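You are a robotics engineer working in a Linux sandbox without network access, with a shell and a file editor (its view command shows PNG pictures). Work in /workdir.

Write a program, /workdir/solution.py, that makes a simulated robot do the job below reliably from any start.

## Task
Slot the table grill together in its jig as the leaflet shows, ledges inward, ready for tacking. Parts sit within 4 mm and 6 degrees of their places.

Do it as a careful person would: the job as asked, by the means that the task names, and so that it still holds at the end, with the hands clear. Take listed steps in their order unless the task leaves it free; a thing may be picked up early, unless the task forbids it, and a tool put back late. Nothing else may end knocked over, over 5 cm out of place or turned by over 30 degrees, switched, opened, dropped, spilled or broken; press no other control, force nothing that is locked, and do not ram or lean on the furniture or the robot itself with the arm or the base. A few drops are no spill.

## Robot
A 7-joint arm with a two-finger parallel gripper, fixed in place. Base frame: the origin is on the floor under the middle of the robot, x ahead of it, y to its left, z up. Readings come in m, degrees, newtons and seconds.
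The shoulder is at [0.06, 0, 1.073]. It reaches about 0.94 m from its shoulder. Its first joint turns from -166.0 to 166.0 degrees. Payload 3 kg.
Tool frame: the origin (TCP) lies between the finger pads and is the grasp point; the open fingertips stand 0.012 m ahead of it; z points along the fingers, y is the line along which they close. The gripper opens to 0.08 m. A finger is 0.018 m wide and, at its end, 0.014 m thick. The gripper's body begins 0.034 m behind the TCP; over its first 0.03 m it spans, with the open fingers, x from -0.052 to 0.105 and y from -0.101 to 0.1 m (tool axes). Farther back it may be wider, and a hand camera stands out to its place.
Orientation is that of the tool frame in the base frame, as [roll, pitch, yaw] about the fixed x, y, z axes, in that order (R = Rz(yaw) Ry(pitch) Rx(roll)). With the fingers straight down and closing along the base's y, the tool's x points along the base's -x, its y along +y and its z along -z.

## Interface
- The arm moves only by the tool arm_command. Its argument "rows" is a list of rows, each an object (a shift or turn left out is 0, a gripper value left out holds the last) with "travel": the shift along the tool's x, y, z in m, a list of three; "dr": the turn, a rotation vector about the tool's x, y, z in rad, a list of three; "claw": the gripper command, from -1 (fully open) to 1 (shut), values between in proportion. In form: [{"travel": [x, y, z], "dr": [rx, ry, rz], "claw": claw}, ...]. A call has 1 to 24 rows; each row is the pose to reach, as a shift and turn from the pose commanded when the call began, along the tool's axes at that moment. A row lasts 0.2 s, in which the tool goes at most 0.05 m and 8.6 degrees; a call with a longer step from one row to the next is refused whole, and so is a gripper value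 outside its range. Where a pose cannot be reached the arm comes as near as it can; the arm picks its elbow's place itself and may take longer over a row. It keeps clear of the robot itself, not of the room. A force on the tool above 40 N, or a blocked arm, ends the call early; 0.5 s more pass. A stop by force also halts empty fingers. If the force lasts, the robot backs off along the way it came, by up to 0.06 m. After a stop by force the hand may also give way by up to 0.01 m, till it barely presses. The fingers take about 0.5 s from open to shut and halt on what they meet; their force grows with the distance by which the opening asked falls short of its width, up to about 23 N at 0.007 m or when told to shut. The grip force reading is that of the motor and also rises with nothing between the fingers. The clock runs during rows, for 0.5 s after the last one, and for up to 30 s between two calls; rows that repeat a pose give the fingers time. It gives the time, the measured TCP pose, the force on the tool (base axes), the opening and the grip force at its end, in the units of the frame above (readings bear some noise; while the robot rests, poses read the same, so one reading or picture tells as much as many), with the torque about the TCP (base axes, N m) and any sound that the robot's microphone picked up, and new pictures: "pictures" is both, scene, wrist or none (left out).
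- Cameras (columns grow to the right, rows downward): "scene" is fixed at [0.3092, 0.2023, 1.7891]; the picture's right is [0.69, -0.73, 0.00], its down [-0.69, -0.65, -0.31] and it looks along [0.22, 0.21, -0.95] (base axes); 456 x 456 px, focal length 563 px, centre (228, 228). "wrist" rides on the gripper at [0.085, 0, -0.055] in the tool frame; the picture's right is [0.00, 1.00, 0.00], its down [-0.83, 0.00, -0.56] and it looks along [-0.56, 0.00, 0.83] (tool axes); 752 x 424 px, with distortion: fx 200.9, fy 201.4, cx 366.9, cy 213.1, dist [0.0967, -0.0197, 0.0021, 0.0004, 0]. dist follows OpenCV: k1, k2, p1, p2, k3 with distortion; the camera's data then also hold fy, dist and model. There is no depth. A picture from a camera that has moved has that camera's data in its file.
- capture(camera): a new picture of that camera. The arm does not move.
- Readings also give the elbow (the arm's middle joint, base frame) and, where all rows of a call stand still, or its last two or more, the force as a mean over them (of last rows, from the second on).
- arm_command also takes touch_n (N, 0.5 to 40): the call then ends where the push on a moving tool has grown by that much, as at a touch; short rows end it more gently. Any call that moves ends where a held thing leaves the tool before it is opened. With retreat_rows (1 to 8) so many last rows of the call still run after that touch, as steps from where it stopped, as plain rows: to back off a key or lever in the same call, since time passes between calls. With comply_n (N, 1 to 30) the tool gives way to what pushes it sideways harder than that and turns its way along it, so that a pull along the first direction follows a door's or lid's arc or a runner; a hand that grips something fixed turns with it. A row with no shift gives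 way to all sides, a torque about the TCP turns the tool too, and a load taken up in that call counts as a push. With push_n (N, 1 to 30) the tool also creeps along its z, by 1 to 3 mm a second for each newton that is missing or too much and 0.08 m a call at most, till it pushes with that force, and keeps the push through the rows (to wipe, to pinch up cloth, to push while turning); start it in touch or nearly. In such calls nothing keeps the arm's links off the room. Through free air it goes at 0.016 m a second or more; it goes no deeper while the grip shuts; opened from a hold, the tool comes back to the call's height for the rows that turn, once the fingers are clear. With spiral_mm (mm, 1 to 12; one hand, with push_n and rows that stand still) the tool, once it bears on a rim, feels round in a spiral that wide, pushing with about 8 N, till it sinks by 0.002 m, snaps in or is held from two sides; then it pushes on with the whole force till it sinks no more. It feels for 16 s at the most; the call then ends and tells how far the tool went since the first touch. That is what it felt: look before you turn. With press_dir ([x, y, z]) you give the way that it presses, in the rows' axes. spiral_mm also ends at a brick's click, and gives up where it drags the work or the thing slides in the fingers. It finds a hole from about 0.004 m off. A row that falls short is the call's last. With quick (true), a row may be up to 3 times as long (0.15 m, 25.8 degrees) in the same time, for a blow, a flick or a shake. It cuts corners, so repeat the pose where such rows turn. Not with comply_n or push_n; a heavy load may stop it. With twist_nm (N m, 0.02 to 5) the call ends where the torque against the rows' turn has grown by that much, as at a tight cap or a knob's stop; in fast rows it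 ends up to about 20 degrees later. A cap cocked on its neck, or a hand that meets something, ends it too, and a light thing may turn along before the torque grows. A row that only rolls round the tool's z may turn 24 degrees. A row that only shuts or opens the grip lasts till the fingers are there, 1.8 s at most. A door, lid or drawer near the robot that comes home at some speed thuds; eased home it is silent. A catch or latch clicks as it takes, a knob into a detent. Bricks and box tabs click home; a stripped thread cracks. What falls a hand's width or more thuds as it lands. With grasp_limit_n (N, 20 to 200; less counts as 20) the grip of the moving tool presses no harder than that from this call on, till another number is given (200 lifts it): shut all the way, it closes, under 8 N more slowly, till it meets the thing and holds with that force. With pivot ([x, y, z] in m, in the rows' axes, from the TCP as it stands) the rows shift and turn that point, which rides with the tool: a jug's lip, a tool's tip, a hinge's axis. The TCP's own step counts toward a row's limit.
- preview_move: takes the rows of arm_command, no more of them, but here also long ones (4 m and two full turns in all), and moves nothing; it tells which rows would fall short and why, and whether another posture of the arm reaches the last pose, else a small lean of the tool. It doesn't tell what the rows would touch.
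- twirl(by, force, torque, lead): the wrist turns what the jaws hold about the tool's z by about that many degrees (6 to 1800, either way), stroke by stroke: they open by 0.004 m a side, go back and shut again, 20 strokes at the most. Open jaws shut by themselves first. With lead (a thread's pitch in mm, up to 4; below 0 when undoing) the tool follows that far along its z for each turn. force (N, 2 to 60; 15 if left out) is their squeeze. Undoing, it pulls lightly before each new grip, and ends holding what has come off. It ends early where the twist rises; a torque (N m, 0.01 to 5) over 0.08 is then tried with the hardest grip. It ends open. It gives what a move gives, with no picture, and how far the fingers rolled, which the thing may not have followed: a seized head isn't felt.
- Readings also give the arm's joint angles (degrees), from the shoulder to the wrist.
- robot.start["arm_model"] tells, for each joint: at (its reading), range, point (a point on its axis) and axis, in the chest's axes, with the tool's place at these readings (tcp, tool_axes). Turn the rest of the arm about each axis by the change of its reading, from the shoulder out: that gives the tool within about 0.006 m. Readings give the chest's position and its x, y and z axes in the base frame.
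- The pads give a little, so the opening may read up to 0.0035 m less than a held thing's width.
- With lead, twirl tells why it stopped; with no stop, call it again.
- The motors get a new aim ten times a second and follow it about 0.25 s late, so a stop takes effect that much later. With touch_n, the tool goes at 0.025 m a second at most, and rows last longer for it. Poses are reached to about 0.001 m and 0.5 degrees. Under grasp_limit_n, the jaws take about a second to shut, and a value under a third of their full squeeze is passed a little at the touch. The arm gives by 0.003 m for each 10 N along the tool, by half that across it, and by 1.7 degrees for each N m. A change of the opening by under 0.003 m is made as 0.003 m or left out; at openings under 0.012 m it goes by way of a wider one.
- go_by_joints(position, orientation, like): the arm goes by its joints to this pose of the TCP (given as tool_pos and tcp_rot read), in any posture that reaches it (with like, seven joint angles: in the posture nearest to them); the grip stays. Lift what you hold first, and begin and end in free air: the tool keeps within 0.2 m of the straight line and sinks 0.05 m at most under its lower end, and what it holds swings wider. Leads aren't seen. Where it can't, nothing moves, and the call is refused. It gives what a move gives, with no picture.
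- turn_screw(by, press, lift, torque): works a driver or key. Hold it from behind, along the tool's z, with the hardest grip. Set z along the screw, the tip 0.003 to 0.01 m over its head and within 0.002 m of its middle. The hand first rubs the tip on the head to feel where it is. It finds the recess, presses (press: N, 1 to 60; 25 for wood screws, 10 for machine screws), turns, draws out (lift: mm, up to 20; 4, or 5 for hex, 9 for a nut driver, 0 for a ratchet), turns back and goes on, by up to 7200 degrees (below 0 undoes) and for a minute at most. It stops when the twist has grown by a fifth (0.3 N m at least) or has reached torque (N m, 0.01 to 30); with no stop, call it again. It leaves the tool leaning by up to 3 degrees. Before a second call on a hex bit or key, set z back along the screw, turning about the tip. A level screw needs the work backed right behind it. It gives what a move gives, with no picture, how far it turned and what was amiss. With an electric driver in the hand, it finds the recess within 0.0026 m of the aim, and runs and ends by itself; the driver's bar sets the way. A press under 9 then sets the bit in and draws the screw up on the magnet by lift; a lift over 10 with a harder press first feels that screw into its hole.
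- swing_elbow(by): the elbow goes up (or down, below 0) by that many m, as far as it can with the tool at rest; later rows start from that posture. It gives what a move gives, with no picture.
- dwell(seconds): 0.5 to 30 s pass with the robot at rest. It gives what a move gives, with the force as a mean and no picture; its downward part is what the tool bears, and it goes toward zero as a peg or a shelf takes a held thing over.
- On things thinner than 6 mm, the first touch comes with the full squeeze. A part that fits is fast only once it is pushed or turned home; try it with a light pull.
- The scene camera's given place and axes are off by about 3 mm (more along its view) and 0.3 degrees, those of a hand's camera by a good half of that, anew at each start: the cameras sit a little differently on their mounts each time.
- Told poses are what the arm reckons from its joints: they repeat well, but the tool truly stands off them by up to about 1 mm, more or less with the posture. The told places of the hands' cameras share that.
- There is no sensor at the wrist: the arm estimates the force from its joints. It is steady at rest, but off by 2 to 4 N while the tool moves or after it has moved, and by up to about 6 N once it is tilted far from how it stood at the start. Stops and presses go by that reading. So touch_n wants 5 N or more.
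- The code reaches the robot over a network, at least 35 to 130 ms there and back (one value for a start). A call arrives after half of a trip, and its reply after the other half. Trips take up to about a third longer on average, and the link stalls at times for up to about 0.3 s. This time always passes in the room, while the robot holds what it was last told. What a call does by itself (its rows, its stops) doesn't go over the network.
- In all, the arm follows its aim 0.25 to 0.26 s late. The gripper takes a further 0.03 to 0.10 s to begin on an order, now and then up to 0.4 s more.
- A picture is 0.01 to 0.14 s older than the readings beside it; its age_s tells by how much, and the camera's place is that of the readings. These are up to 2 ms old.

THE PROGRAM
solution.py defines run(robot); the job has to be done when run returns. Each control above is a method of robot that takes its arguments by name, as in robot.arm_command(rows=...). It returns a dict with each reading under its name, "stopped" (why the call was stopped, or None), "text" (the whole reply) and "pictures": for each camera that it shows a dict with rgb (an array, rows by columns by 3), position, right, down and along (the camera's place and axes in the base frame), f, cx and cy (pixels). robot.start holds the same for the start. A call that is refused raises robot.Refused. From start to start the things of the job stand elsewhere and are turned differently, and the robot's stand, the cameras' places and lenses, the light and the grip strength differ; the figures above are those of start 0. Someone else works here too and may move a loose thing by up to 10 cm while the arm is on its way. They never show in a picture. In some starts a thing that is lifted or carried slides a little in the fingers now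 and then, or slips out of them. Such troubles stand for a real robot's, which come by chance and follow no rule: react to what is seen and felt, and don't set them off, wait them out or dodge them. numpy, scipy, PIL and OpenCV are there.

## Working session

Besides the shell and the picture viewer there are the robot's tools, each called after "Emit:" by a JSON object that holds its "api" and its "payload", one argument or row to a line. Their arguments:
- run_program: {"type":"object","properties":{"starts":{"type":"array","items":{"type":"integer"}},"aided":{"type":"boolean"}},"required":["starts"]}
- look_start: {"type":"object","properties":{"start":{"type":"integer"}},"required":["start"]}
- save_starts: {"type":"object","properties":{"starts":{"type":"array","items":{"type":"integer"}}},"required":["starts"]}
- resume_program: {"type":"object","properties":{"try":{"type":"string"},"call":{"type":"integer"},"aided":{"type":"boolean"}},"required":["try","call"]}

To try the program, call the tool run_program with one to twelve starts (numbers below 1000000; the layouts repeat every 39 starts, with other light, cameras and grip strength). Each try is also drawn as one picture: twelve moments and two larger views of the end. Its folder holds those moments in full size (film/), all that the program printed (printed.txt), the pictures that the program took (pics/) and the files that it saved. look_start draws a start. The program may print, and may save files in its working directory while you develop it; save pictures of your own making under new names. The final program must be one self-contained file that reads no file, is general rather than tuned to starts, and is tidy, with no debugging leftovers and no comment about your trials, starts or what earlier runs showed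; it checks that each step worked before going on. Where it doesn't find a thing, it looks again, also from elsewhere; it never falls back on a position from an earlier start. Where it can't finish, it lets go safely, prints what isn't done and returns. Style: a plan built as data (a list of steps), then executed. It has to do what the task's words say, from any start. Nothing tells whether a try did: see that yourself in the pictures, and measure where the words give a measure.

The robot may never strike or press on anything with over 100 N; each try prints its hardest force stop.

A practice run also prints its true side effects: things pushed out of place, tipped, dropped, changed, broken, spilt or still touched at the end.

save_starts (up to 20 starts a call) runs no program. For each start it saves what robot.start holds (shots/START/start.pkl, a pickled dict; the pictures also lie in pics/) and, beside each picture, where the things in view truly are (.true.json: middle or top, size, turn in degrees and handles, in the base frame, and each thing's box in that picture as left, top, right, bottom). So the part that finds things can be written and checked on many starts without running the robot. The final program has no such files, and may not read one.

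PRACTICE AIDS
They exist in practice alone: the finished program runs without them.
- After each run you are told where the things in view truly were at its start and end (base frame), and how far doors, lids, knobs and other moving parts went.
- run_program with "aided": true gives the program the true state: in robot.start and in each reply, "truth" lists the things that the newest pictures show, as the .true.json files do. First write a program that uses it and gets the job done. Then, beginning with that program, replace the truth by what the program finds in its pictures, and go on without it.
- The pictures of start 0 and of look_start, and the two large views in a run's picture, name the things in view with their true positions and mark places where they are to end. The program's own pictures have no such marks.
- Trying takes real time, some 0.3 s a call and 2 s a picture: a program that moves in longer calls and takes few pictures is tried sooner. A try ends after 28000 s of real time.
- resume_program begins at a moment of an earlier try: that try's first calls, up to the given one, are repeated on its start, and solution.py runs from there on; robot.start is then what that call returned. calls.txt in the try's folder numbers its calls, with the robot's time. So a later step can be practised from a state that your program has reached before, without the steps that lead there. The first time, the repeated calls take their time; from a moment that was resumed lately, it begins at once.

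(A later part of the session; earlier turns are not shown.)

View /workdir/runs/016_start4/film.png

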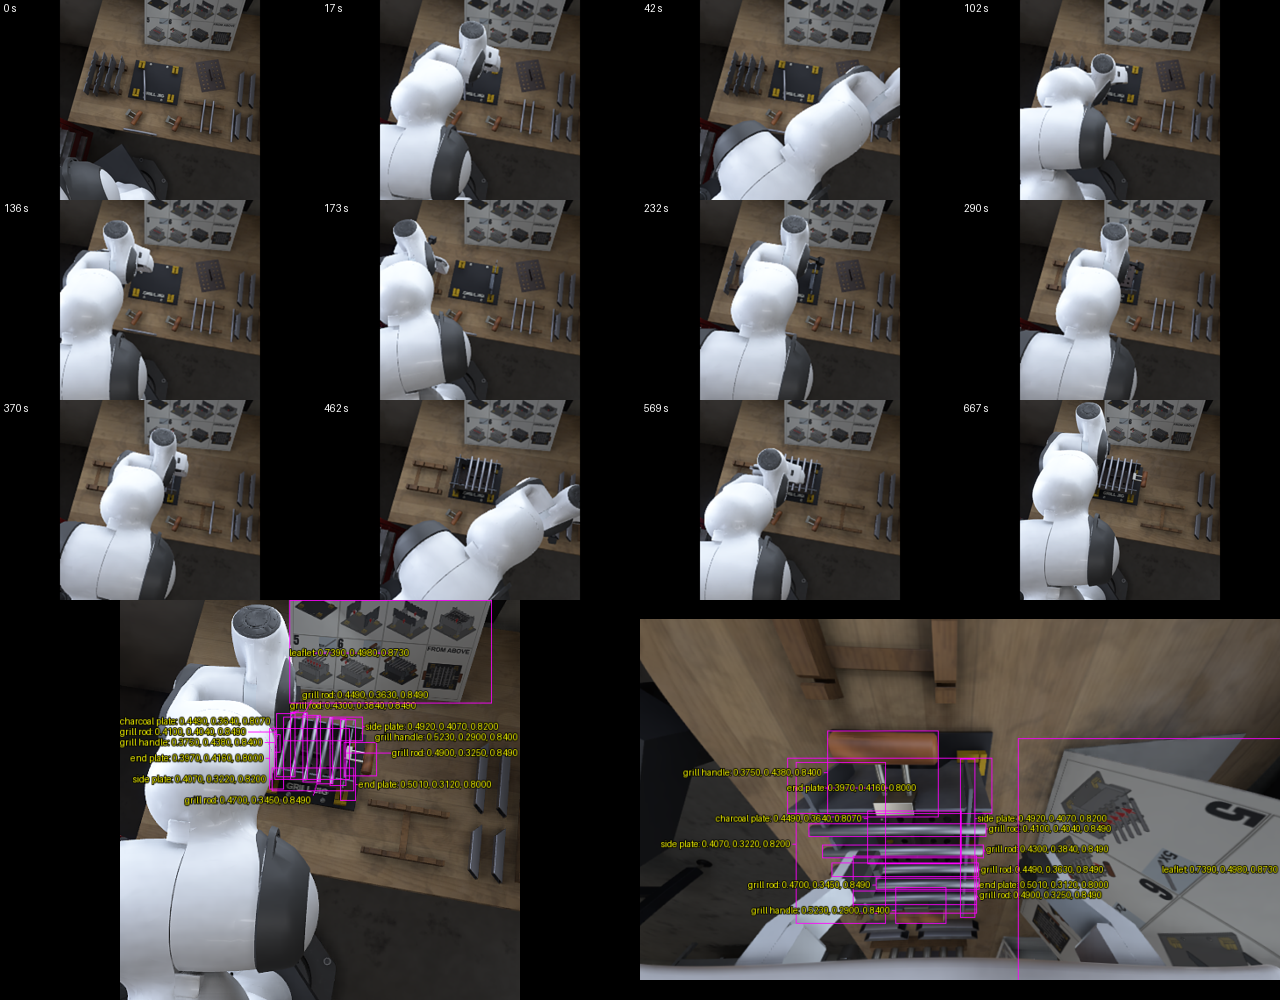

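```bash
cd /workdir && wc -l src/*.py && cat src/10_geometry.py src/20_views.py
```

```text
  270 src/10_geometry.py
  218 src/20_views.py
  307 src/30_find.py
  151 src/40_arm.py
  106 src/50_grasps.py
  468 src/60_job.py
 1520 total
"""Slot a table grill together in its jig.

Lengths are in mm, angles in degrees, poses are 4 x 4 matrices. The bench frame has its origin on
the bench under the middle of the jig, x away from the robot, y to the left and z up.
"""
import itertools
from dataclasses import dataclass
from functools import cached_property

import cv2
import numpy as np
from numpy.linalg import inv, norm
from scipy.spatial import cKDTree
from scipy.spatial.transform import Rotation


class Trouble(Exception):
    """A step did not go as planned."""


# ---------------------------------------------------------------- geometry

def placed(at, axes):
    T = np.eye(4)
    T[:3, :3], T[:3, 3] = axes, at
    return T


def pose(at=(0, 0, 0), yaw=0, pitch=0, roll=0):
    return placed(at, Rotation.from_euler('ZYX', [yaw, pitch, roll], degrees=True).as_matrix())


def nudge(step):
    """The pose for a shift and a rotation vector."""
    return placed(step[:3], Rotation.from_rotvec(np.radians(step[3:])).as_matrix())


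def offset(A, B):
    """Shift and rotation vector from A to B, in the axes of A."""
    T = inv(A) @ B
    return np.r_[T[:3, 3], np.degrees(Rotation.from_matrix(T[:3, :3]).as_rotvec())]


def apply(T, points):
    return np.asarray(points, float) @ T[:3, :3].T + T[:3, 3]


def shifted(T, x=0, y=0, z=0):
    return pose((x, y, z)) @ T


def heading(v):
    return np.degrees(np.arctan2(v[1], v[0]))


def unit(v):
    return v / np.maximum(norm(v, axis=-1, keepdims=True), 1e-12)


def span(half, step):
    count = int(round(half / step))
    return np.arange(-count, count + 1) * step


def lattice(x=(0,), y=(0,), z=(0,), rx=(0,), ry=(0,), rz=(0,)):
    return np.array(list(itertools.product(x, y, z, rx, ry, rz)), float)


DOWN = np.diag([-1., 1., -1., 1.])


def hand(at, yaw=0, pitch=0, roll=0):
    """A tool pose with the fingers down, leant about the tool's own axes."""
    return pose(at, yaw) @ DOWN @ pose(pitch=pitch, roll=roll)


def lifted(flat, plane, level):
    """Points of a plane ('yz', 'xz' or 'xy') at a level along the third axis."""
    return np.insert(np.array(flat, float), ('yz', 'xz', 'xy').index(plane), level, 1)


def triangulate(polygon):
    def area(a, b, c):
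        (ax, ay), (bx, by), (cx, cy) = polygon[a], polygon[b], polygon[c]
        return (bx - ax) * (cy - ay) - (by - ay) * (cx - ax)

    left, triangles = list(range(len(polygon))), []
    while len(left) > 2:
        for a, b, c in zip(left[-1:] + left, left, left[1:] + left[:1]):
            if area(a, b, c) > 0 and all(min(area(a, b, m), area(b, c, m), area(c, a, m)) < 0
                                         for m in left if m not in (a, b, c)):
                break
        triangles.append([a, b, c])
        left.remove(b)
    return triangles


class Shape:
    """A solid of prisms and cylinders: edges to match in pictures, faces that hide and collide."""

    def __init__(self, creases=False):
        self.edges, self.faces, self.cylinders, self.creases = [], [], [], creases

    def prism(self, polygon, plane, limits, sharp=True):
        """Each edge is kept as its two ends and the normals of the two faces that meet in it."""
        polygon = np.array(polygon, float)
        if cv2.contourArea(polygon.astype(np.float32), True) < 0:
            polygon = polygon[::-1]
        low, high = (lifted(polygon, plane, level) for level in sorted(limits))
        walls = lifted(unit(polygon - np.roll(polygon, 1, 0))[:, ::-1] * (1, -1), plane, 0)
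        top = unit(high[0] - low[0])
        for i in range(len(polygon)):
            self.faces += [(low[i - 1], low[i], high[i]), (low[i - 1], high[i], high[i - 1])]
            if sharp:
                self.edges += [(low[i - 1], low[i], walls[i], -top), (high[i - 1], high[i], walls[i], top),
                               (low[i - 1], high[i - 1], walls[i - 1], walls[i])]
        for corners in triangulate(polygon):
            self.faces += [low[corners], high[corners]]
        return self

    def box(self, x, y, z, sharp=True):
        return self.prism([(x[0], y[0]), (x[1], y[0]), (x[1], y[1]), (x[0], y[1])], 'xy', z, sharp)

    def ring(self, centre, radius, plane, level, facing=1):
        """A round edge on a face that looks along the plane's axis (facing 1) or against it (-1)."""
        turn = np.linspace(0, 2 * np.pi, 13)
        spokes = np.c_[np.cos(turn), np.sin(turn)]
        points, walls = lifted(centre + 1.02 * abs(radius) * spokes, plane, level), lifted(spokes, plane, 0)
        top = lifted([(0, 0)], plane, facing)[0]
        self.edges += [(points[i], points[i + 1], (walls[i] + walls[i + 1]) * radius, top) for i in range(12)]
        return self

    def cylinder(self, centre, radius, plane, limits):
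        turn = np.arange(12) * np.pi / 6
        self.prism(centre + 0.97 * radius * np.c_[np.cos(turn), np.sin(turn)], plane, limits, False)
        self.cylinders.append((*(lifted([centre], plane, level)[0] for level in limits), radius))
        return self

    @cached_property
    def edge_table(self):
        return np.array(self.edges)

    def lines(self, eye):
        """The outlines as they are seen from the eye, and the creases if they show on this shape."""
        edges = self.edge_table
        facing = (np.sum((eye - edges[:, :1]) * edges[:, 2:], 2) > 0).sum(1)
        lines = list(edges[(facing == 1) | (facing == 2) & self.creases, :2])
        for a, b, radius in self.cylinders:
            axis = unit(b - a)
            away = eye - a - (eye - a) @ axis * axis
            cos = min(radius / norm(away), 1)
            for side in (1, -1):
                out = radius * (cos * unit(away) + side * np.sqrt(1 - cos ** 2) * np.cross(axis, unit(away)))
                lines.append((a + out, b + out))
        return np.array(lines)

    @cached_property
    def mesh(self):
        return np.array(self.faces)

    @cached_property
    def cloud(self):
        """Points spread over the surface, at most a few mm apart."""
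        points = []
        for face in self.mesh:
            count = int(norm(face - np.roll(face, 1, 0), axis=1).max() / 2.5) + 2
            a, b = np.triu_indices(count)
            points.append(np.c_[a, b - a, count - 1 - b] / (count - 1) @ face)
        points = np.vstack(points)
        points = points[np.argsort(-norm(points - points.mean(0), axis=1))]
        return points[np.unique(np.round(points / 2.5), axis=0, return_index=True)[1]]


@dataclass(eq=False)
class Thing:
    shape: Shape
    pose: np.ndarray
    score: float = 0.

    @property
    def at(self):
        return self.pose[:3, 3]

    @property
    def mesh(self):
        return apply(self.pose, self.shape.mesh)

    @property
    def cloud(self):
        return apply(self.pose, self.shape.cloud)


# ---------------------------------------------------------------- the drawings

def mirrored(half):
    return half + [(-x, z) for x, z in half[::-1]]


def draw_jig():
    shape = Shape().box((-95, 95), (-115, 115), (0, 8))
    for x, y in itertools.product((1, -1), (80, -80)):
        for side in (1, -1):
            jaw = [(14, 8), (1.75, 8), (1.75, 19), (3.75, 22), (14, 22)]
            shape.prism([(y + side * a, z) for a, z in jaw], 'yz', (x * 52.4, x * 78.4))
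        stop = [(87.9, 8), (78.4, 8), (78.4, 19), (80.4, 22), (87.9, 22)]
        shape.prism([(x * a, z) for a, z in stop], 'xz', (y - 14, y + 14))
        shape.box((x * 77, x * 89), (y / 2 - 6, y / 2 + 6), (8, 14), False)
    return shape


def draw_end_plate():
    half = [(30, 28), (46, 0), (75.5, 0), (78, 2.5), (78, 105), (63.8, 105), (61.8, 102), (61.8, 70),
            (58.2, 70), (58.2, 102), (56.2, 105), (17, 105), (15.5, 103.5), (15.5, 95)]
    return Shape(creases=True).prism(mirrored(half), 'xz', (-1.5, 1.5)).box((-35, 35), (1.5, 13.5), (42, 45))


def draw_side_plate():
    half = [(76.2, 0), (78.2, 3), (78.2, 30), (81.8, 30), (81.8, 3), (83.8, 0), (96, 0), (100, 4), (100, 65)]
    notch = [(6.4, 65), (5.4, 63), (5.4, 56)]
    half += [(at + x, z) for at in (56, 28) for x, z in mirrored(notch)] + notch
    return Shape(creases=True).prism(mirrored(half), 'xz', (-1.5, 1.5))


def draw_charcoal_plate():
    shape = Shape().box((-76.3, 76.3), (-56.3, 56.3), (0, 3))
    for x, y in itertools.product(span(59.1, 19.7), (-39.6, -19.8, 19.8, 39.6)):
        shape.ring((x, y), -4.2, 'xy', 3)
    return shape.prism(mirrored([(28, 3), (23, 28)]), 'xz', (-2, 2))


def draw_rod():
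    shape = Shape().cylinder((0, 0), 5, 'yz', (-75, 75))
    return shape.ring((0, 0), 4.6, 'yz', -75, -1).ring((0, 0), 4.6, 'yz', 75)


def draw_handle():
    shape = Shape(creases=True).prism(mirrored([(1.75, 14), (1.75, 2), (3.25, 0), (6, 0), (6, 24)]), 'xz', (-15, 15))
    shape.cylinder((44, 11), 11, 'xz', (-35, 35))
    for side in (1, -1):
        shape.cylinder((side * 10, 12), 2.5, 'yz', (6, 33)).ring((44, 11), 10, 'xz', side * 35, side)
    return shape


def draw_plate_rack():
    """The part of the rack that holds one plate, in that plate's frame."""
    shape = Shape()
    for x, y in itertools.product(((50, 70), (-70, -50)), ((-14, -2), (2, 14))):
        shape.box(x, y, (-6, 21))
    return shape


def draw_rod_rack():
    notches = [(at + y, z) for at in span(80, 40) for y, z in ((-6.5, 20), (-6.5, 15), (6.5, 15), (6.5, 20))]
    rail = [(-91.5, 0), (-91.5, 20)] + notches + [(91.5, 20), (91.5, 0)]
    return Shape().prism(rail, 'yz', (49, 61)).prism(rail, 'yz', (-61, -49)).box((-49, 49), (-10, 10), (0, 8))


def draw_fingers(gap):
    shape = Shape()
    finger = [(-1, 13), (16, 13), (17, -8), (32, -24), (34, -40), (10, -40), (7, -12), (-1, -12)]
    for side in (1, -1):
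        shape.prism([(side * (gap / 2 + y), z) for y, z in finger], 'yz', (-11, 11), False)
    return shape


JIG, PLATE_RACK, ROD_RACK = draw_jig(), draw_plate_rack(), draw_rod_rack()
END, SIDE, CHARCOAL = draw_end_plate(), draw_side_plate(), draw_charcoal_plate()
ROD, HANDLE = draw_rod(), draw_handle()


# ---------------------------------------------------------------- pictures

MOUNT = pose((85, 0, -55.3), pitch=-34.21) @ pose(yaw=90)
CLEAR_ROWS = 398


def camera_axes(picture):
    return Rotation.from_matrix(np.array([picture[k] for k in ('right', 'down', 'along')]).T).as_matrix()


def hidden(points, eye, mesh):
    """Which points lie behind a face of the mesh."""
    rays, corners = points - eye, mesh - eye
    walls = np.cross(corners, np.roll(corners, -1, 1))
    volume = np.sum(walls[:, 0] * corners[:, 2], 1)
    a, b, c = (rays @ (walls[:, k] * np.sign(volume)[:, None]).T for k in range(3))
    nearer = (a + b + c) * (1 - 0.6 / norm(rays, axis=1))[:, None] > abs(volume) + 1e-9
    return ((a >= 0) & (b >= 0) & (c >= 0) & nearer).any(1)


class View:
    """A picture with its camera's pose, and the fingers that stand in it."""

    def __init__(self, picture, camera, tool=None, gap=80):
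        self.rgb, self.camera, self.tool, self.gap = picture['rgb'], camera, tool, gap
        self.focal = np.array([picture['f'], picture.get('fy', picture['f'])])
        self.centre = np.array([picture['cx'], picture['cy']])
        self.distortion = np.array(picture.get('dist', np.zeros(5)), float)

    @property
    def eye(self):
        return self.camera[:3, 3]

    @cached_property
    def colour(self):
        return self.rgb.astype(np.float32)

    @cached_property
    def tint(self):
        """Each pixel's colour as a multiple of that of the bench's wood."""
        red, green, blue = self.colour[:CLEAR_ROWS:4, ::4].transpose(2, 0, 1)
        wooden = (red > 1.2 * blue) & (green > 0.7 * red) & (green > 1.08 * blue) & (red > 35)
        return self.colour / np.median(np.c_[red[wooden], green[wooden], blue[wooden]] if wooden.any() else 90, 0)

    @cached_property
    def bare(self):
        """The pixels that show the bench's wood."""
        red, green, blue = cv2.GaussianBlur(self.tint, None, 0.7).transpose(2, 0, 1) + 0.05
        return ((blue < 1.2 * red) & (green > 0.92 * red)).astype(np.uint8)

    @cached_property
    def fingers(self):
        return Thing(draw_fingers(self.gap), self.tool)

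    def project(self, points):
        """Pixels of points, and whether they are in the picture."""
        local = apply(inv(self.camera), points)
        depth = np.maximum(local[..., 2], 0.1)
        x, y = local[..., 0] / depth, local[..., 1] / depth
        k1, k2, p1, p2 = self.distortion[:4]
        r2 = np.minimum(x * x + y * y, 4)
        gain = 1 + k1 * r2 + k2 * r2 * r2
        bent = np.stack([x * gain + 2 * p1 * x * y + p2 * (r2 + 2 * x * x),
                         y * gain + 2 * p2 * x * y + p1 * (r2 + 2 * y * y)], -1)
        pixels = np.clip(bent * self.focal + self.centre, -4000, 4000)
        inside = (depth > 10) & (r2 < 3) & (pixels > 5).all(-1)
        return pixels, inside & (pixels < (self.rgb.shape[1] - 6, CLEAR_ROWS)).all(-1)

    def ground(self, pixels, height):
        """Where the rays of pixels meet a level plane."""
        matrix = np.array([[self.focal[0], 0, self.centre[0]], [0, self.focal[1], self.centre[1]], [0, 0, 1]])
        flat = cv2.undistortPoints(np.array(pixels, float)[:, None], matrix, self.distortion)[:, 0]
        rays = np.c_[flat, np.ones(len(flat))] @ self.camera[:3, :3].T
        return self.eye + rays * ((height - self.eye[2]) / np.minimum(rays[:, 2:], -1e-3))

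    def covered(self, things):
        """The pixels that the fingers or these things fill."""
        mask = np.zeros(self.rgb.shape[:2], np.uint8)
        for thing in (self.fingers, *things):
            corners, inside = self.project(thing.mesh)
            for face in np.round(corners[inside.any(1)]).astype(np.int32):
                cv2.fillConvexPoly(mask, face, 1)
        return cv2.dilate(mask, np.ones((5, 5)))

    def outline(self, thing, others=(), spacing=4):
        """Points and directions along the edges of a thing that this view shows."""
        lines = apply(thing.pose, thing.shape.lines(apply(inv(thing.pose), self.eye)))
        length = norm(np.diff(self.project(lines)[0], axis=1)[:, 0], axis=1)
        counts = np.where(length > 1.2, np.clip(np.round(length / spacing), 1, 80), 0).astype(int)
        lines = np.repeat(lines, counts, 0)
        along = np.concatenate([(np.arange(n) + 0.5) / max(n, 1) for n in counts])[:, None]
        points = lines[:, 0] + along * (lines[:, 1] - lines[:, 0])
        seen = self.project(points)[1]
        for blocker in (thing, self.fingers, *others):
            seen[seen] = ~hidden(points[seen], self.eye, blocker.mesh)
        return points[seen], unit(lines[seen, 1] - lines[seen, 0])

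    def match(self, points, directions, reach):
        """For edge points: the way to the picture's edge, its weight, and the pixels per mm moved."""
        pixels = self.project(points)[0]
        along = unit(self.project(points + 0.1 * directions)[0] - pixels)
        across = along[:, ::-1] * (-1, 1)
        slope = np.sum((self.project(points[:, None] + 0.01 * np.eye(3))[0] - pixels[:, None])
                       * across[:, None], -1) / 0.01
        steps = span(np.ceil(reach) + 2, 0.5)
        line = pixels[:, None] + steps[:, None] * across[:, None]
        profile = sum(cv2.remap(self.colour, (line + k * along[:, None]).astype(np.float32), None, cv2.INTER_CUBIC)
                      for k in (-1, 0, 1)) / 3
        change = norm(profile[:, 2:] - profile[:, :-2], axis=2) * 4.6 / np.sqrt(profile.mean((1, 2)) + 10)[:, None]
        before, here, after = change[:, :-2], change[:, 1:-1], change[:, 2:]
        strength = np.where((here >= before) & (here > after) & (here > 4), here, 0)
        way = steps[2:-2] + 0.25 * (before - after) / np.minimum(before - 2 * here + after, -1e-6) * (strength > 0)
        best = np.argmax(np.minimum(strength, 40) * np.exp(-0.5 * (way / (0.6 * reach)) ** 2), 1)[:, None]
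        way, strength = np.take_along_axis(way, best, 1)[:, 0], np.take_along_axis(strength, best, 1)[:, 0]
        weight = np.minimum(strength / 12, 1) * (abs(way) < reach) / (1 + (way / (0.4 * reach)) ** 2)
        return way, weight, slope

    @cached_property
    def edges(self):
        """For eight directions, how clearly an edge runs that way near each pixel."""
        smooth = cv2.GaussianBlur(16 * np.sqrt(self.colour + 8), None, 0.7)
        dx, dy = cv2.Sobel(smooth, -1, 1, 0) / 4, cv2.Sobel(smooth, -1, 0, 1) / 4
        maps = []
        for turn in np.arange(8) * np.pi / 8:
            across = norm(dy * np.cos(turn) - dx * np.sin(turn), axis=2)
            along = norm(dx * np.cos(turn) + dy * np.sin(turn), axis=2)
            clear = np.clip((across - 1.5 * along - 3) / 25, 0, 1).astype(np.float32)
            maps.append(cv2.GaussianBlur(clear, None, 1.1).astype(np.float16))
        return np.array(maps)


def screw(points, slope, T):
    """Pixels per mm and per degree that the frame T moves, carrying the points."""
    return np.c_[slope @ T[:3, :3], np.radians(np.cross(points - T[:3, 3], slope) @ T[:3, :3])]


def refine(views, thing, spread, others=(), reaches=(4, 3, 2, 1.5)):
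    """Fit a thing's edges to the views; spread says how far each of its six freedoms may be off."""
    stiffness = 1 / np.square(spread, dtype=float)
    T, weights = thing.pose, []
    for reach in reaches:
        normal, pull, weights = np.diag(stiffness), -stiffness * offset(thing.pose, T), [np.zeros(10)]
        for view in views:
            points, directions = view.outline(Thing(thing.shape, T), others)
            if len(points):
                way, weight, slope = view.match(points, directions, reach)
                rows = screw(points, slope, T)
                normal, pull = normal + rows.T @ (rows * weight[:, None]), pull + rows.T @ (weight * way)
                weights.append(weight)
        T = T @ nudge(np.linalg.solve(normal, pull))
    return Thing(thing.shape, T, np.concatenate(weights).mean())


def search(views, thing, steps, others=(), keep=2, pivot=(0, 0, 0)):
    """The few distinct steps about a pivot in the thing that lay its edges best on those of the views."""
    turns = Rotation.from_rotvec(np.radians(steps[:, 3:])).as_matrix().transpose(0, 2, 1)
    frame, total = thing.pose @ pose(pivot), np.zeros(len(steps))
    for view in views:
        points, directions = view.outline(thing, others)
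        some = np.random.default_rng(0).permutation(len(points))[:160]
        local = apply(inv(frame), np.stack([points[some], points[some] + 0.1 * directions[some]]))
        for part in np.array_split(np.arange(len(steps)), len(steps) // 1000 + 1):
            pixels, inside = view.project(apply(frame, local[:, None] @ turns[part] + steps[part, None, :3]))
            run = pixels[1] - pixels[0]
            way = np.round(np.arctan2(run[..., 1], run[..., 0]) * 8 / np.pi).astype(int) % 8
            at = np.round(pixels[0]).astype(int) * inside[0, ..., None]
            total[part] += np.sum(view.edges[way, at[..., 1], at[..., 0]] * inside[0], 1, dtype=float)
    grain = np.array([np.diff(np.unique(axis)).max(initial=0) for axis in steps.T])
    best = []
    for _ in range(keep):
        step = steps[np.argmax(total)]
        best.append(Thing(thing.shape, frame @ nudge(step) @ inv(pose(pivot))))
        total[(abs(steps - step) <= 1.5 * grain).all(1)] = -1
    return best


def search_edge_on(view, thing, steps, pivot):
    """For a held part that shows edge-on: the step that lays its corners best on the marks along it."""
    points, directions = view.outline(thing, spacing=2)
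    marks = apply(inv(thing.pose), points[abs(directions @ thing.pose[:3, 1]) > 0.95])
    marks = marks[abs(marks[:, 1]) < 1.6] * (1, 0, 1)
    marks = marks[np.unique(np.round(marks), axis=0, return_index=True)[1]]
    light = cv2.GaussianBlur(np.log(view.colour + 15), None, 0.7)
    change = cv2.GaussianBlur(np.sqrt(norm(cv2.Sobel(light, -1, 0, 1), axis=2)), None, 0.6, sigmaY=1.2) - 0.45
    turns = Rotation.from_rotvec(np.radians(steps[:, 3:])).as_matrix().transpose(0, 2, 1)
    pixels, inside = view.project(apply(thing.pose, (marks - pivot) @ turns + pivot + steps[:, None, :3]))
    at = np.round(pixels).astype(int) * inside[..., None]
    scores = np.sum(change[at[..., 1], at[..., 0]] * inside, 1) / max(len(marks), 2)
    return steps[np.argmax(scores - abs(steps) @ (0.008, 0, 0.001, 0, 0.008, 0))]


def best_fit(views, guesses, spread, others=(), **options):
    return max((refine(views, guess, spread, others, **options) for guess in guesses), key=lambda t: t.score)


def calibrate(views, jig):
    """The jig's pose and the hand camera's pose on the tool that agree with all views."""
    stiffness = 1 / np.square(np.r_[50, 50, 20, 0.02, 0.02, 10, 3, 3, 3, 0.3, 0.3, 0.3, [0.35] * 3 * len(views)])
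    state = np.zeros(len(stiffness))
    for reach in (7, 6, 5, 4, 3, 2, 1.5, 1.5):
        normal, pull, scores = np.diag(stiffness), -stiffness * state, []
        T = jig @ nudge(state[:6])
        for i, view in enumerate(views):
            own = slice(12 + 3 * i, 15 + 3 * i)
            view.camera = shifted(view.tool, *state[own]) @ MOUNT @ nudge(state[6:12])
            points, directions = view.outline(Thing(JIG, T))
            if not len(points):
                raise Trouble('the jig is not in view')
            way, weight, slope = view.match(points, directions, reach)
            rows = np.zeros((len(way), len(state)))
            rows[:, :6], rows[:, 6:12] = screw(points, slope, T), -screw(points, slope, view.camera)
            rows[:, own] = -slope
            normal, pull = normal + rows.T @ (rows * weight[:, None]), pull + rows.T @ (weight * way)
            scores.append(weight.mean())
        state += np.linalg.solve(normal, pull)
    return Thing(JIG, jig @ nudge(state[:6]), np.median(scores)), MOUNT @ nudge(state[6:12])
```

```bash
cd /workdir && cat src/30_find.py src/40_arm.py
```

```text
# ---------------------------------------------------------------- finding things

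BENCH_HEIGHT = 740


def guess_jig(view):
    """The jig's rough pose in the base frame from its four yellow blocks, or None."""
    red, green, blue = cv2.GaussianBlur(view.rgb.astype(np.float32), None, 0.8).transpose(2, 0, 1) + 4
    yellow = (green > 1.9 * blue) & (green > 0.6 * red) & (green < 1.1 * red) & (green > 25)
    rows, columns = np.nonzero(yellow)
    if len(rows) < 50:
        return None
    points = view.ground(np.c_[columns, rows], BENCH_HEIGHT + 18)[:, :2]
    cells = np.round(points[norm(points, axis=1) < 1000] / 3).astype(int) + 340
    plan = np.zeros((680, 680), np.uint8)
    plan[cells[:, 1], cells[:, 0]] = 1
    plan = cv2.morphologyEx(plan, cv2.MORPH_CLOSE, np.ones((5, 5)))
    stats, middles = cv2.connectedComponentsWithStats(plan)[2:]
    blocks = (middles[(stats[:, 4] > 35) & (stats[:, 4] < 300)] - 340) * 3
    corners = np.array(list(itertools.product((70, -70), (80, -80))), float)
    best, least = None, 30
    for a, b in itertools.permutations(blocks, 2):
        T = pose(np.r_[(a + b) / 2, BENCH_HEIGHT], heading(a - b) - heading(corners[0]))
        misses = norm(apply(T, np.c_[corners, np.zeros(4)])[:, None, :2] - blocks, axis=2).min(1)
        if misses.sum() < least and T[:2, 0] @ T[:2, 3] > 0:
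            best, least = T, misses.sum()
    return best


CELL = 1.5
GLINT_HEIGHT = 2.0
RACK_FLOOR = 6
CARD_SLOPE = 2.8
LOW_LEVELS = [(2, 0), (8, 22)]
ALL_LEVELS = LOW_LEVELS + [(36, 46), (50, 62), (85, 270)]
ON_BENCH = (8, 8, 0.3, 0.3, 0.3, 5)
STANDING = (8, 5, 1, 3, 1, 3)


def mean(layer, length, width=CELL, x=0, y=0):
    """Means over a box of this length and width that lies (x, y) off each cell."""
    odd = [2 * int(size / CELL / 2) + 1 for size in (width, length)]
    return np.roll(cv2.blur(layer, odd), (-round(x / CELL), -round(y / CELL)), (0, 1))


def bar(layer, length, width, full):
    """How well a light bar of this size along x stands out from both its sides, all along it."""
    smooth = mean(layer, 12)
    sides = [np.min([mean(smooth, CELL, y=side * (width / 2 + k)) for k in (1, 2.5, 4)], 0) for side in (1, -1)]
    ridge = np.clip((mean(smooth, CELL, width / 2) - 1.3 * np.maximum(np.maximum(*sides), 0)) / full, -0.3, 1)
    thirds = [mean(ridge, length / 3, x=k * length / 3) for k in (-1, 0, 1)]
    return (np.mean(thirds, 0) + np.min(thirds, 0)) / 2


def steel(layer):
    return layer[..., 2] - layer[..., 0]


def redness(layer):
    return 1 - (layer[..., 1] + 0.05) / (layer[..., 0] + 0.05)


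def depth_in(outline, points):
    """How far points lie inside a convex outline."""
    inward = unit(np.roll(outline, -1, 0) - outline)[:, ::-1] * (1, -1)
    inward *= np.sign(np.sum(inward * (outline.mean(0) - outline), 1))[:, None]
    return (points @ inward.T - np.sum(inward * outline, 1)).min(-1)


def solidity(views, thing):
    """The share of a thing's surface at which no view shows bare wood."""
    points = thing.cloud[::11]
    through = np.zeros(len(points), bool)
    for view in views:
        pixels, inside = view.project(points)
        columns, rows = np.round(pixels[inside]).astype(int).T
        through[inside] |= cv2.erode(view.bare, np.ones((5, 5)))[rows, columns] > 0
    return 1 - through.mean()


def trace_rod(views, T, others):
    """Fit a rod by its light body, for its glints would mislead a fit by single edges."""
    along, across = span(99, 1.5), span(13, 0.5)
    body = abs(along) < 70
    masks = [view.covered(others) for view in views]
    for reach in (5, 4, 3, 2):
        normal, pull = np.diag([1, 0.05, 0.05, 100, 0.05, 0.05]), np.zeros(6)
        profile, cover = np.zeros(len(along)), np.full(len(along), 1e-3)
        for view, mask in zip(views, masks):
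            axis = apply(T, np.outer(along, (1, 0, 0)))
            side = unit(np.cross(T[:3, 0], T[:3, 3] - view.eye))
            pixels, inside = view.project(axis[:, None] + across[:, None] * side)
            pixels = pixels.astype(np.float32)
            inside = (inside & (cv2.remap(mask, pixels, None, cv2.INTER_NEAREST) == 0))[:, 10:-10].all(1)
            tint = cv2.remap(view.tint, pixels, None, cv2.INTER_LINEAR)
            strip = np.sqrt(np.clip(steel(tint), 0.03, 0.8))
            rise = np.roll(strip, -3, 1) - np.roll(strip, 3, 1)
            left, right = np.roll(rise, 10, 1), -np.roll(rise, -10, 1)
            sharpness = inside * (150 / norm(axis - view.eye, axis=1)) ** 2
            ridge = np.minimum(strip[:, 26] - strip[:, 10:17].min(1), strip[:, 26] - strip[:, 36:43].min(1))
            profile, cover = profile + sharpness * np.clip(ridge / 0.2, 0, 1), cover + sharpness
            for piece in np.array_split(np.flatnonzero(body), 7):
                if inside[piece].all():
                    match = np.sqrt(np.maximum(left[piece].mean(0), 0) * np.maximum(right[piece].mean(0), 0))
                    match = (match * (abs(across) <= reach)) ** 4
                    weight = min(match.max() ** 0.25 / 0.2, 1) * sharpness[piece].mean()
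                    row = screw(axis[piece].mean(0)[None], side[None], T)[0]
                    normal += weight * np.outer(row, row)
                    pull += weight * row * (match @ across) / (match.sum() + 1e-12)
        step = np.linalg.solve(normal, pull)
        seen = profile / cover
        shifts = span(20, 0.25)
        evidence = (seen - np.median(seen[body]) / 2) * (cover > 0.05)
        fits = np.clip((75 - abs(along - shifts[:, None])) / 3 + 0.5, 0, 1) @ evidence
        step[0] = shifts[np.argmax(fits - 0.01 * abs(shifts))]
        T = T @ nudge(step)
    T = shifted(level_rod(T), z=-GLINT_HEIGHT * (len(views) > 1))
    T = shifted(T, z=max(0, 5 - T[2, 3] + 75 * abs(T[2, 0])))
    return Thing(ROD, centre_rod(views, T, others), seen[body].mean())


def centre_rod(views, T, others=(), reach=9):
    """Put a rod right along its axis, by where the shading of its body stops at either end."""
    along, turn, shifts = np.arange(62 - reach, 82 + reach, 0.25), np.radians(span(45, 7.5)), span(reach, 0.25)
    total = -1e-3 * abs(shifts)
    for view, end in itertools.product(views, (1, -1)):
        sight = unit(apply(inv(T), view.eye) - (75 * end, 0, 0))
        facing = unit(sight * (0, 1, 1))
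        ring = 5 * (np.outer(np.cos(turn), facing) + np.outer(np.sin(turn), np.cross((1, 0, 0), facing)))
        points = apply(T, np.outer(end * along, (1, 0, 0))[:, None] + ring)
        pixels, inside = view.project(points)
        if abs(sight[0]) > 0.75 or not inside[along < 79].all() or any(
                hidden(points[::8, 6], view.eye, thing.mesh).any() for thing in (view.fingers, *others)):
            continue
        strip = np.sqrt(cv2.remap(view.colour, pixels.astype(np.float32), None, cv2.INTER_LINEAR) + 5)
        differs = norm(strip - strip[along < 72 - reach].mean(0), axis=2).mean(1)
        contrast = differs[along > 76].mean()
        on_rod = np.clip(1 - differs / (0.45 * contrast), -1, 0.5) * inside.all(1)
        weight = (norm(pixels[-1, 6] - pixels[0, 6]) / np.ptp(along)) ** 2 * min(contrast / 2.5, 1)
        total += weight * np.interp(74.3 + end * shifts, along, np.cumsum(on_rod))
    return T @ pose((shifts[np.argmax(total)], 0, 0))


def level_rod(T):
    """The same rod with its y axis level."""
    return pose(T[:3, 3], heading(T[:3, 0]), -np.degrees(np.arcsin(T[2, 0])))


class Map:
    """The bench as seen from above, put together from views for any height."""

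    def __init__(self, views, middle, half, known=()):
        self.views, self.known, self.layers = views, known, {}
        self.cells = np.dstack(np.meshgrid(*(m + span(h, CELL) for m, h in zip(middle, half)), indexing='ij'))
        self.masks = [view.covered(known) for view in views]

    def samples(self, height):
        """For each view the pixels of the cells at this height, and how much the view counts there."""
        points = np.dstack([self.cells, np.full(self.cells.shape[:2], height)])
        for view, mask in zip(self.views, self.masks):
            pixels, inside = view.project(points)
            pixels = pixels.astype(np.float32)
            inside &= cv2.remap(mask, pixels, None, cv2.INTER_NEAREST) == 0
            sharpness = (200 * (view.eye[2] - height) / np.sum((points - view.eye) ** 2, 2)) ** 4
            yield view, pixels, (inside * sharpness).astype(np.float32)

    def layer(self, height):
        if height not in self.layers:
            total, weights = np.float32(1e-6), np.float32(1e-6)
            for view, pixels, weight in self.samples(height):
                total = total + cv2.remap(view.tint, pixels, None, cv2.INTER_LINEAR) * weight[..., None]
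                weights = weights + weight
            self.layers[height] = total / weights[..., None]
        return self.layers[height]

    def sightings(self, height):
        """The cells at this height through which some view sees bare wood, and those where one sees else."""
        bare = other = False
        for view, pixels, weight in self.samples(height):
            wood = cv2.remap(view.bare, pixels, None, cv2.INTER_NEAREST) > 0
            bare, other = bare | wood & (weight > 0.002), other | ~wood & (weight > 0.0002)
        return bare, other

    def bench(self):
        """The outline of the bench top."""
        red, green, blue = self.layer(0).transpose(2, 0, 1)
        wood = (green > 0.55) & (green > 0.9 * red) & (blue < 1.2 * red)
        wood = cv2.morphologyEx(wood.astype(np.uint8), cv2.MORPH_OPEN, np.ones((9, 9)))
        patch = max(cv2.findContours(wood, cv2.RETR_EXTERNAL, cv2.CHAIN_APPROX_SIMPLE)[0], key=cv2.contourArea)
        hull = cv2.convexHull(patch)[:, 0]
        return self.cells[hull[:, 1], hull[:, 0]]

    def clutter(self, bench, levels):
        """Points on whatever else stands on the bench; levels pairs heights to look at with heights to assume."""
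        filled, heights = depth_in(bench, self.cells) > 6, np.zeros(self.cells.shape[:2])
        racks = [thing.cloud[:, :2] for thing in self.known if thing.shape is PLATE_RACK]
        if racks:
            filled &= depth_in(cv2.convexHull(np.vstack(racks).astype(np.float32))[:, 0], self.cells) < -20
        for level, top in levels:
            bare, other = self.sightings(level)
            filled &= ~bare & (other | (level > 20))
            filled = cv2.morphologyEx(filled.astype(np.uint8), cv2.MORPH_OPEN, np.ones((4, 4))) > 0
            heights[filled] = top
        cards = cv2.morphologyEx((heights > 100).astype(np.uint8), cv2.MORPH_OPEN, np.ones((9, 99))) > 0
        heights[cards] = np.minimum(heights, CARD_SLOPE * CELL * np.cumsum(cards, 0) + 15)[cards]
        points = [lifted(self.cells[::2, ::2][heights[::2, ::2] > 0], 'xy', 12)]
        for level in (4, 12, *range(21, 270, 8)):
            solid = (heights >= level).astype(np.uint8)
            rim = self.cells[solid > cv2.erode(solid, np.ones((3, 3)))]
            points.append(lifted(rim[::1 if level < 25 else 3], 'xy', level))
        return np.vstack(points)

    def sweep(self, feature, respond, heights, turns, least, apart, most):
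        """Poses at which respond(), tried at all these heights and turns, peaks above least."""
        shape = self.cells.shape[:2]
        size = int(np.hypot(*shape))
        best, found = np.zeros(shape, np.float32), np.zeros((*shape, 2))
        for height in heights:
            layer = feature(self.layer(height))
            for turn in turns:
                warp = cv2.getRotationMatrix2D((shape[1] / 2, shape[0] / 2), -turn, 1)
                warp[:, 2] += (size - shape[1]) / 2, (size - shape[0]) / 2
                response = cv2.warpAffine(respond(cv2.warpAffine(layer, warp, (size, size))), warp, shape[::-1],
                                          flags=cv2.INTER_LINEAR | cv2.WARP_INVERSE_MAP)
                found[response > best] = height, turn
                best = np.maximum(best, response)
        poses = []
        while best.max() > least and len(poses) < most:
            cell = np.unravel_index(np.argmax(best), shape)
            poses.append(pose(np.r_[self.cells[cell], found[cell][0]], found[cell][1]))
            best[(abs((self.cells - self.cells[cell]) @ poses[-1][:2, :2]) < apart).all(2)] = 0
        return poses

    def nearest(self, T, count=5):
        views = [view for view in self.views if view.project(T[:3, 3])[1]]
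        return sorted(views, key=lambda view: norm(view.eye - T[:3, 3]))[:count]

    def settle(self, guesses, steps, spread):
        """The best fit around these guesses, marked down where bare wood shows through steel."""
        views = self.nearest(guesses[0].pose)
        guesses = [better for guess in guesses for better in search(views, guess, steps, self.known)]
        thing = best_fit(views, guesses, spread, self.known, reaches=(3, 2, 1.5))
        if thing.shape is not ROD_RACK:
            thing.score *= np.clip((solidity(views, thing) - 0.55) / 0.25, 0, 1)
        return thing

    def rods(self):
        rods = []
        for T in self.sweep(steel, lambda layer: bar(layer, 150, 10, 0.3), (5, 11, 17, 22, 109, 118),
                            range(0, 180, 3), 0.22, (100, 9), 10):
            rod = trace_rod(self.nearest(T, 7), T, [*self.known, *rods])
            if rod.score > 0.5:
                rods.append(rod)
        return rods

    def handles(self):
        def feature(layer):
            return np.dstack([np.clip((redness(layer) - 0.1) / 0.12, 0, 1), np.clip(steel(layer) / 0.2, 0, 1)])

        def respond(layer):
            red, grey = layer[..., 0].copy(), layer[..., 1].copy()
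            ends = mean(red, 14, 10, 44, 46) + mean(red, 14, 10, 44, -46)
            return (mean(red, 16, 66, 44) - ends - mean(red, 6, 66, 25)) * (0.6 + 0.4 * mean(grey, 34, 26, 11))

        steps = lattice(span(6, 1.5), span(6, 1.5), rz=span(9, 3))
        poses = self.sweep(feature, respond, [14], range(0, 360, 6), 0.45, (110, 45), 4)
        return [self.settle([Thing(HANDLE, shifted(T, z=-14))], steps, ON_BENCH) for T in poses]

    def charcoal_plates(self):
        def respond(layer):
            rim = [mean(layer, 140, 6, y=side * 51) - mean(layer, 140, 6, y=side * 62) for side in (1, -1)]
            rim += [mean(layer, 6, 100, side * 71) - mean(layer, 6, 100, side * 82) for side in (1, -1)]
            return np.mean(rim, 0) * mean(layer, 130, 24)

        steps = lattice(span(4.5, 1.5), span(4.5, 1.5), rz=span(4, 1))
        poses = self.sweep(lambda layer: np.clip(steel(layer) / 0.2, 0, 1), respond, [3], range(0, 180, 4),
                           0.35, (90, 90), 2)
        return [self.settle([Thing(CHARCOAL, shifted(T, z=-3))], steps, ON_BENCH) for T in poses]

    def racked_plates(self, shape):
        length, height = np.ptp(shape.cloud, axis=0)[[0, 2]]
        steps = lattice(span(36, 1.5), span(3, 1.5), rz=span(1, 1))
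        plates = []
        for T in self.sweep(steel, lambda layer: bar(layer, length, 3, 0.15), [RACK_FLOOR + height],
                            range(0, 180, 3), 0.15, (150, 15), 14):
            T = shifted(T, z=-height)
            if solidity(self.nearest(T), Thing(shape, T)) > 0.6:
                plates.append(self.settle([Thing(shape, T @ pose(yaw=turn)) for turn in (0, 180)], steps, STANDING))
        return plates

    def rod_racks(self):
        def respond(layer):
            return np.minimum(*(mean(layer, 9, 175, x) - (mean(layer, 6, 175, x - 12) + mean(layer, 6, 175, x + 12)) / 2
                                for x in (55, -55)))

        steps = lattice(span(4.5, 1.5), span(15, 1.5), rz=span(2, 1))
        poses = self.sweep(lambda layer: np.clip(redness(layer) / 0.1, 0, 1), respond, [17], range(0, 180, 3),
                           0.2, (150, 150), 2)
        return [self.settle([Thing(ROD_RACK, shifted(T, z=-17))], steps, ON_BENCH) for T in poses]

    def find(self, shape):
        """The things of this shape that the views show, the surest first."""
        finders = {ROD: self.rods, HANDLE: self.handles, CHARCOAL: self.charcoal_plates, ROD_RACK: self.rod_racks}
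        things = finders[shape]() if shape in finders else self.racked_plates(shape)
        return sorted((thing for thing in things if thing.score > 0.17), key=lambda thing: -thing.score)


# ---------------------------------------------------------------- the arm

SHOULDER = np.array([60., 0, 1073])
NEAREST, FARTHEST = 218, 708


class Slipped(Trouble):
    """The held part has left the fingers."""


def lean_and_yaw(T):
    """A base frame tool pose as its lean from the vertical and its yaw within the last joint's range."""
    axis = np.cross([0, 0, -1.], T[:3, 2])
    lean = unit(axis) * np.arctan2(norm(axis), -T[2, 2])
    upright = Rotation.from_rotvec(-lean).as_matrix() @ (T @ DOWN)[:3, :3]
    bearing = heading(T[:3, 3] - SHOULDER)
    return lean, bearing + (heading(upright[:, 0]) - bearing + 135) % 360 - 135


class Arm:
    """The robot, moved and read in the frame of the bench."""

    def __init__(self, robot):
        self.robot, self.reading = robot, robot.start
        self.frame, self.mount = np.eye(4), MOUNT
        self.aim, self.holding = self.told, False

    @property
    def told(self):
        return pose(np.array(self.reading['tool_pos']) * 1000, *self.reading['tcp_rot'][::-1])

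    @property
    def tool(self):
        return inv(self.frame) @ self.told

    @property
    def commanded(self):
        return inv(self.frame) @ self.aim

    @property
    def lag(self):
        return norm(offset(self.aim, self.told)[:3])

    @property
    def gap(self):
        return self.reading['finger_gap'] * 1000

    @property
    def shoulder(self):
        return apply(inv(self.frame), SHOULDER)

    def stretch(self, T):
        """How far the wrist has to stand from the shoulder for this tool pose."""
        flange = T[:3, 3] - 207 * T[:3, 2] - self.shoulder
        return norm(flange - 88 * unit(flange - flange @ T[:3, 2] * T[:3, 2]))

    def reaches(self, T):
        roll = lean_and_yaw(self.frame @ T)[1] - heading((self.frame @ T)[:3, 3] - SHOULDER)
        return NEAREST < self.stretch(T) < FARTHEST and -112 < roll < 202

    def path(self, A, B, step=40):
        """The poses on the straight way from A to B, one for each row."""
        start, goal = self.frame @ A, self.frame @ B
        (lean, yaw), (end_lean, end_yaw) = lean_and_yaw(start), lean_and_yaw(goal)
        way = goal[:3, 3] - start[:3, 3]
        count = int(max(norm(way) / step, (abs(end_yaw - yaw) + np.degrees(norm(end_lean - lean))) / 7.5)) + 1
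        shares = np.cumsum(np.r_[0.4, np.ones(count), 0.4] if count > 2 else np.ones(count))
        return [inv(self.frame) @ nudge(np.r_[start[:3, 3] + k * way, np.degrees(lean + k * (end_lean - lean))])
                @ hand((0, 0, 0), yaw + k * (end_yaw - yaw)) for k in shares / shares[-1]]

    def command(self, rows, **options):
        try:
            self.reading = self.robot.arm_command(rows=rows, **options)
        except self.robot.Refused as refusal:
            raise Trouble(f'a move was refused: {refusal}')

    def check_hold(self):
        if self.holding and (self.gap < 1.5 or 'left the tool' in (self.reading['stopped'] or '')):
            self.holding = False
            raise Slipped('the part slipped out of the fingers')

    def follow(self, path, touch, gap):
        """Send the rows of a path; tells whether the robot stopped on the way."""
        grip = {} if gap is None else {'claw': 1 - gap / 40}
        for first in range(0, len(path), 24):
            steps = [offset(self.commanded, stop) for stop in path[first:first + 24]]
            rows = [{'travel': (s[:3] / 1000).tolist(), 'dr': np.radians(s[3:]).tolist(), **grip} for s in steps]
            self.command(rows, **({'touch_n': touch} if touch else {}))
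            stopped = self.reading['stopped']
            self.aim = self.told if stopped else self.aim @ nudge(steps[-1])
            self.check_hold()
            if stopped or self.lag > 8:
                return bool(stopped)
        return False

    def go(self, path, gap=None):
        """Follow a path through free air."""
        for allowed in (2.5, 6):
            if self.follow(path, None, gap):
                raise Trouble(f'the arm was stopped ({self.reading["stopped"]})')
            if self.lag < allowed:
                return
            if norm(self.reading['wrist_force']) > 8:
                raise Trouble('the hand met something')
            if norm((self.tool - path[-1])[:3, 3]) > 15:
                break
            self.aim = self.told
            path = self.path(self.commanded, path[-1])
        self.aim = self.told
        raise Trouble('the arm does not reach that far')

    def move(self, T, step=40, gap=None):
        self.go(self.path(self.commanded, T, step), gap)

    def feel(self, T, step=3, touch=7):
        """Go slowly to T or till the hand meets something; tells whether it did."""
        return self.follow(self.path(self.commanded, T, step), touch, None) or self.lag > 4

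    def trim(self, T, point=(0, 0, 0)):
        """Correct the tool till a point of it stands as it would at T; gives the shift that takes."""
        for _ in range(3):
            miss = apply(T, point) - apply(self.tool, point)
            if norm(miss * (1, 1, 0.6)) < 0.75:
                break
            self.move(shifted(self.commanded, *np.clip(0.8 * miss, -3, 3)))
        return (self.commanded - T)[:3, 3]

    def raise_elbow(self):
        """Bring the elbow back up where it has wandered to one side."""
        elbow = np.array(self.reading['elbow']) * 1000 - SHOULDER
        wrist = apply(self.told, (0, 0, -207)) - SHOULDER
        if abs(elbow @ unit(np.cross(wrist, (0, 0, 1)))) > 90:
            self.reading = self.robot.swing_elbow(by=0.3)
            self.check_hold()

    def grip(self, gap):
        self.command([{'claw': 1 - gap / 40}] * 2)

    def look(self):
        """A picture of the hand camera, with the arm at rest."""
        self.command([{}], pictures='wrist')
        self.check_hold()
        picture = self.reading['pictures']['wrist']
        tool = inv(self.frame) @ placed(self.told[:3, 3], camera_axes(picture) @ MOUNT[:3, :3].T)
        return View(picture, tool @ self.mount, tool, self.gap)

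    def overview(self):
        picture = self.robot.capture(camera='scene')['pictures']['scene']
        return View(picture, inv(self.frame) @ placed(np.array(picture['position']) * 1000, camera_axes(picture)))
```

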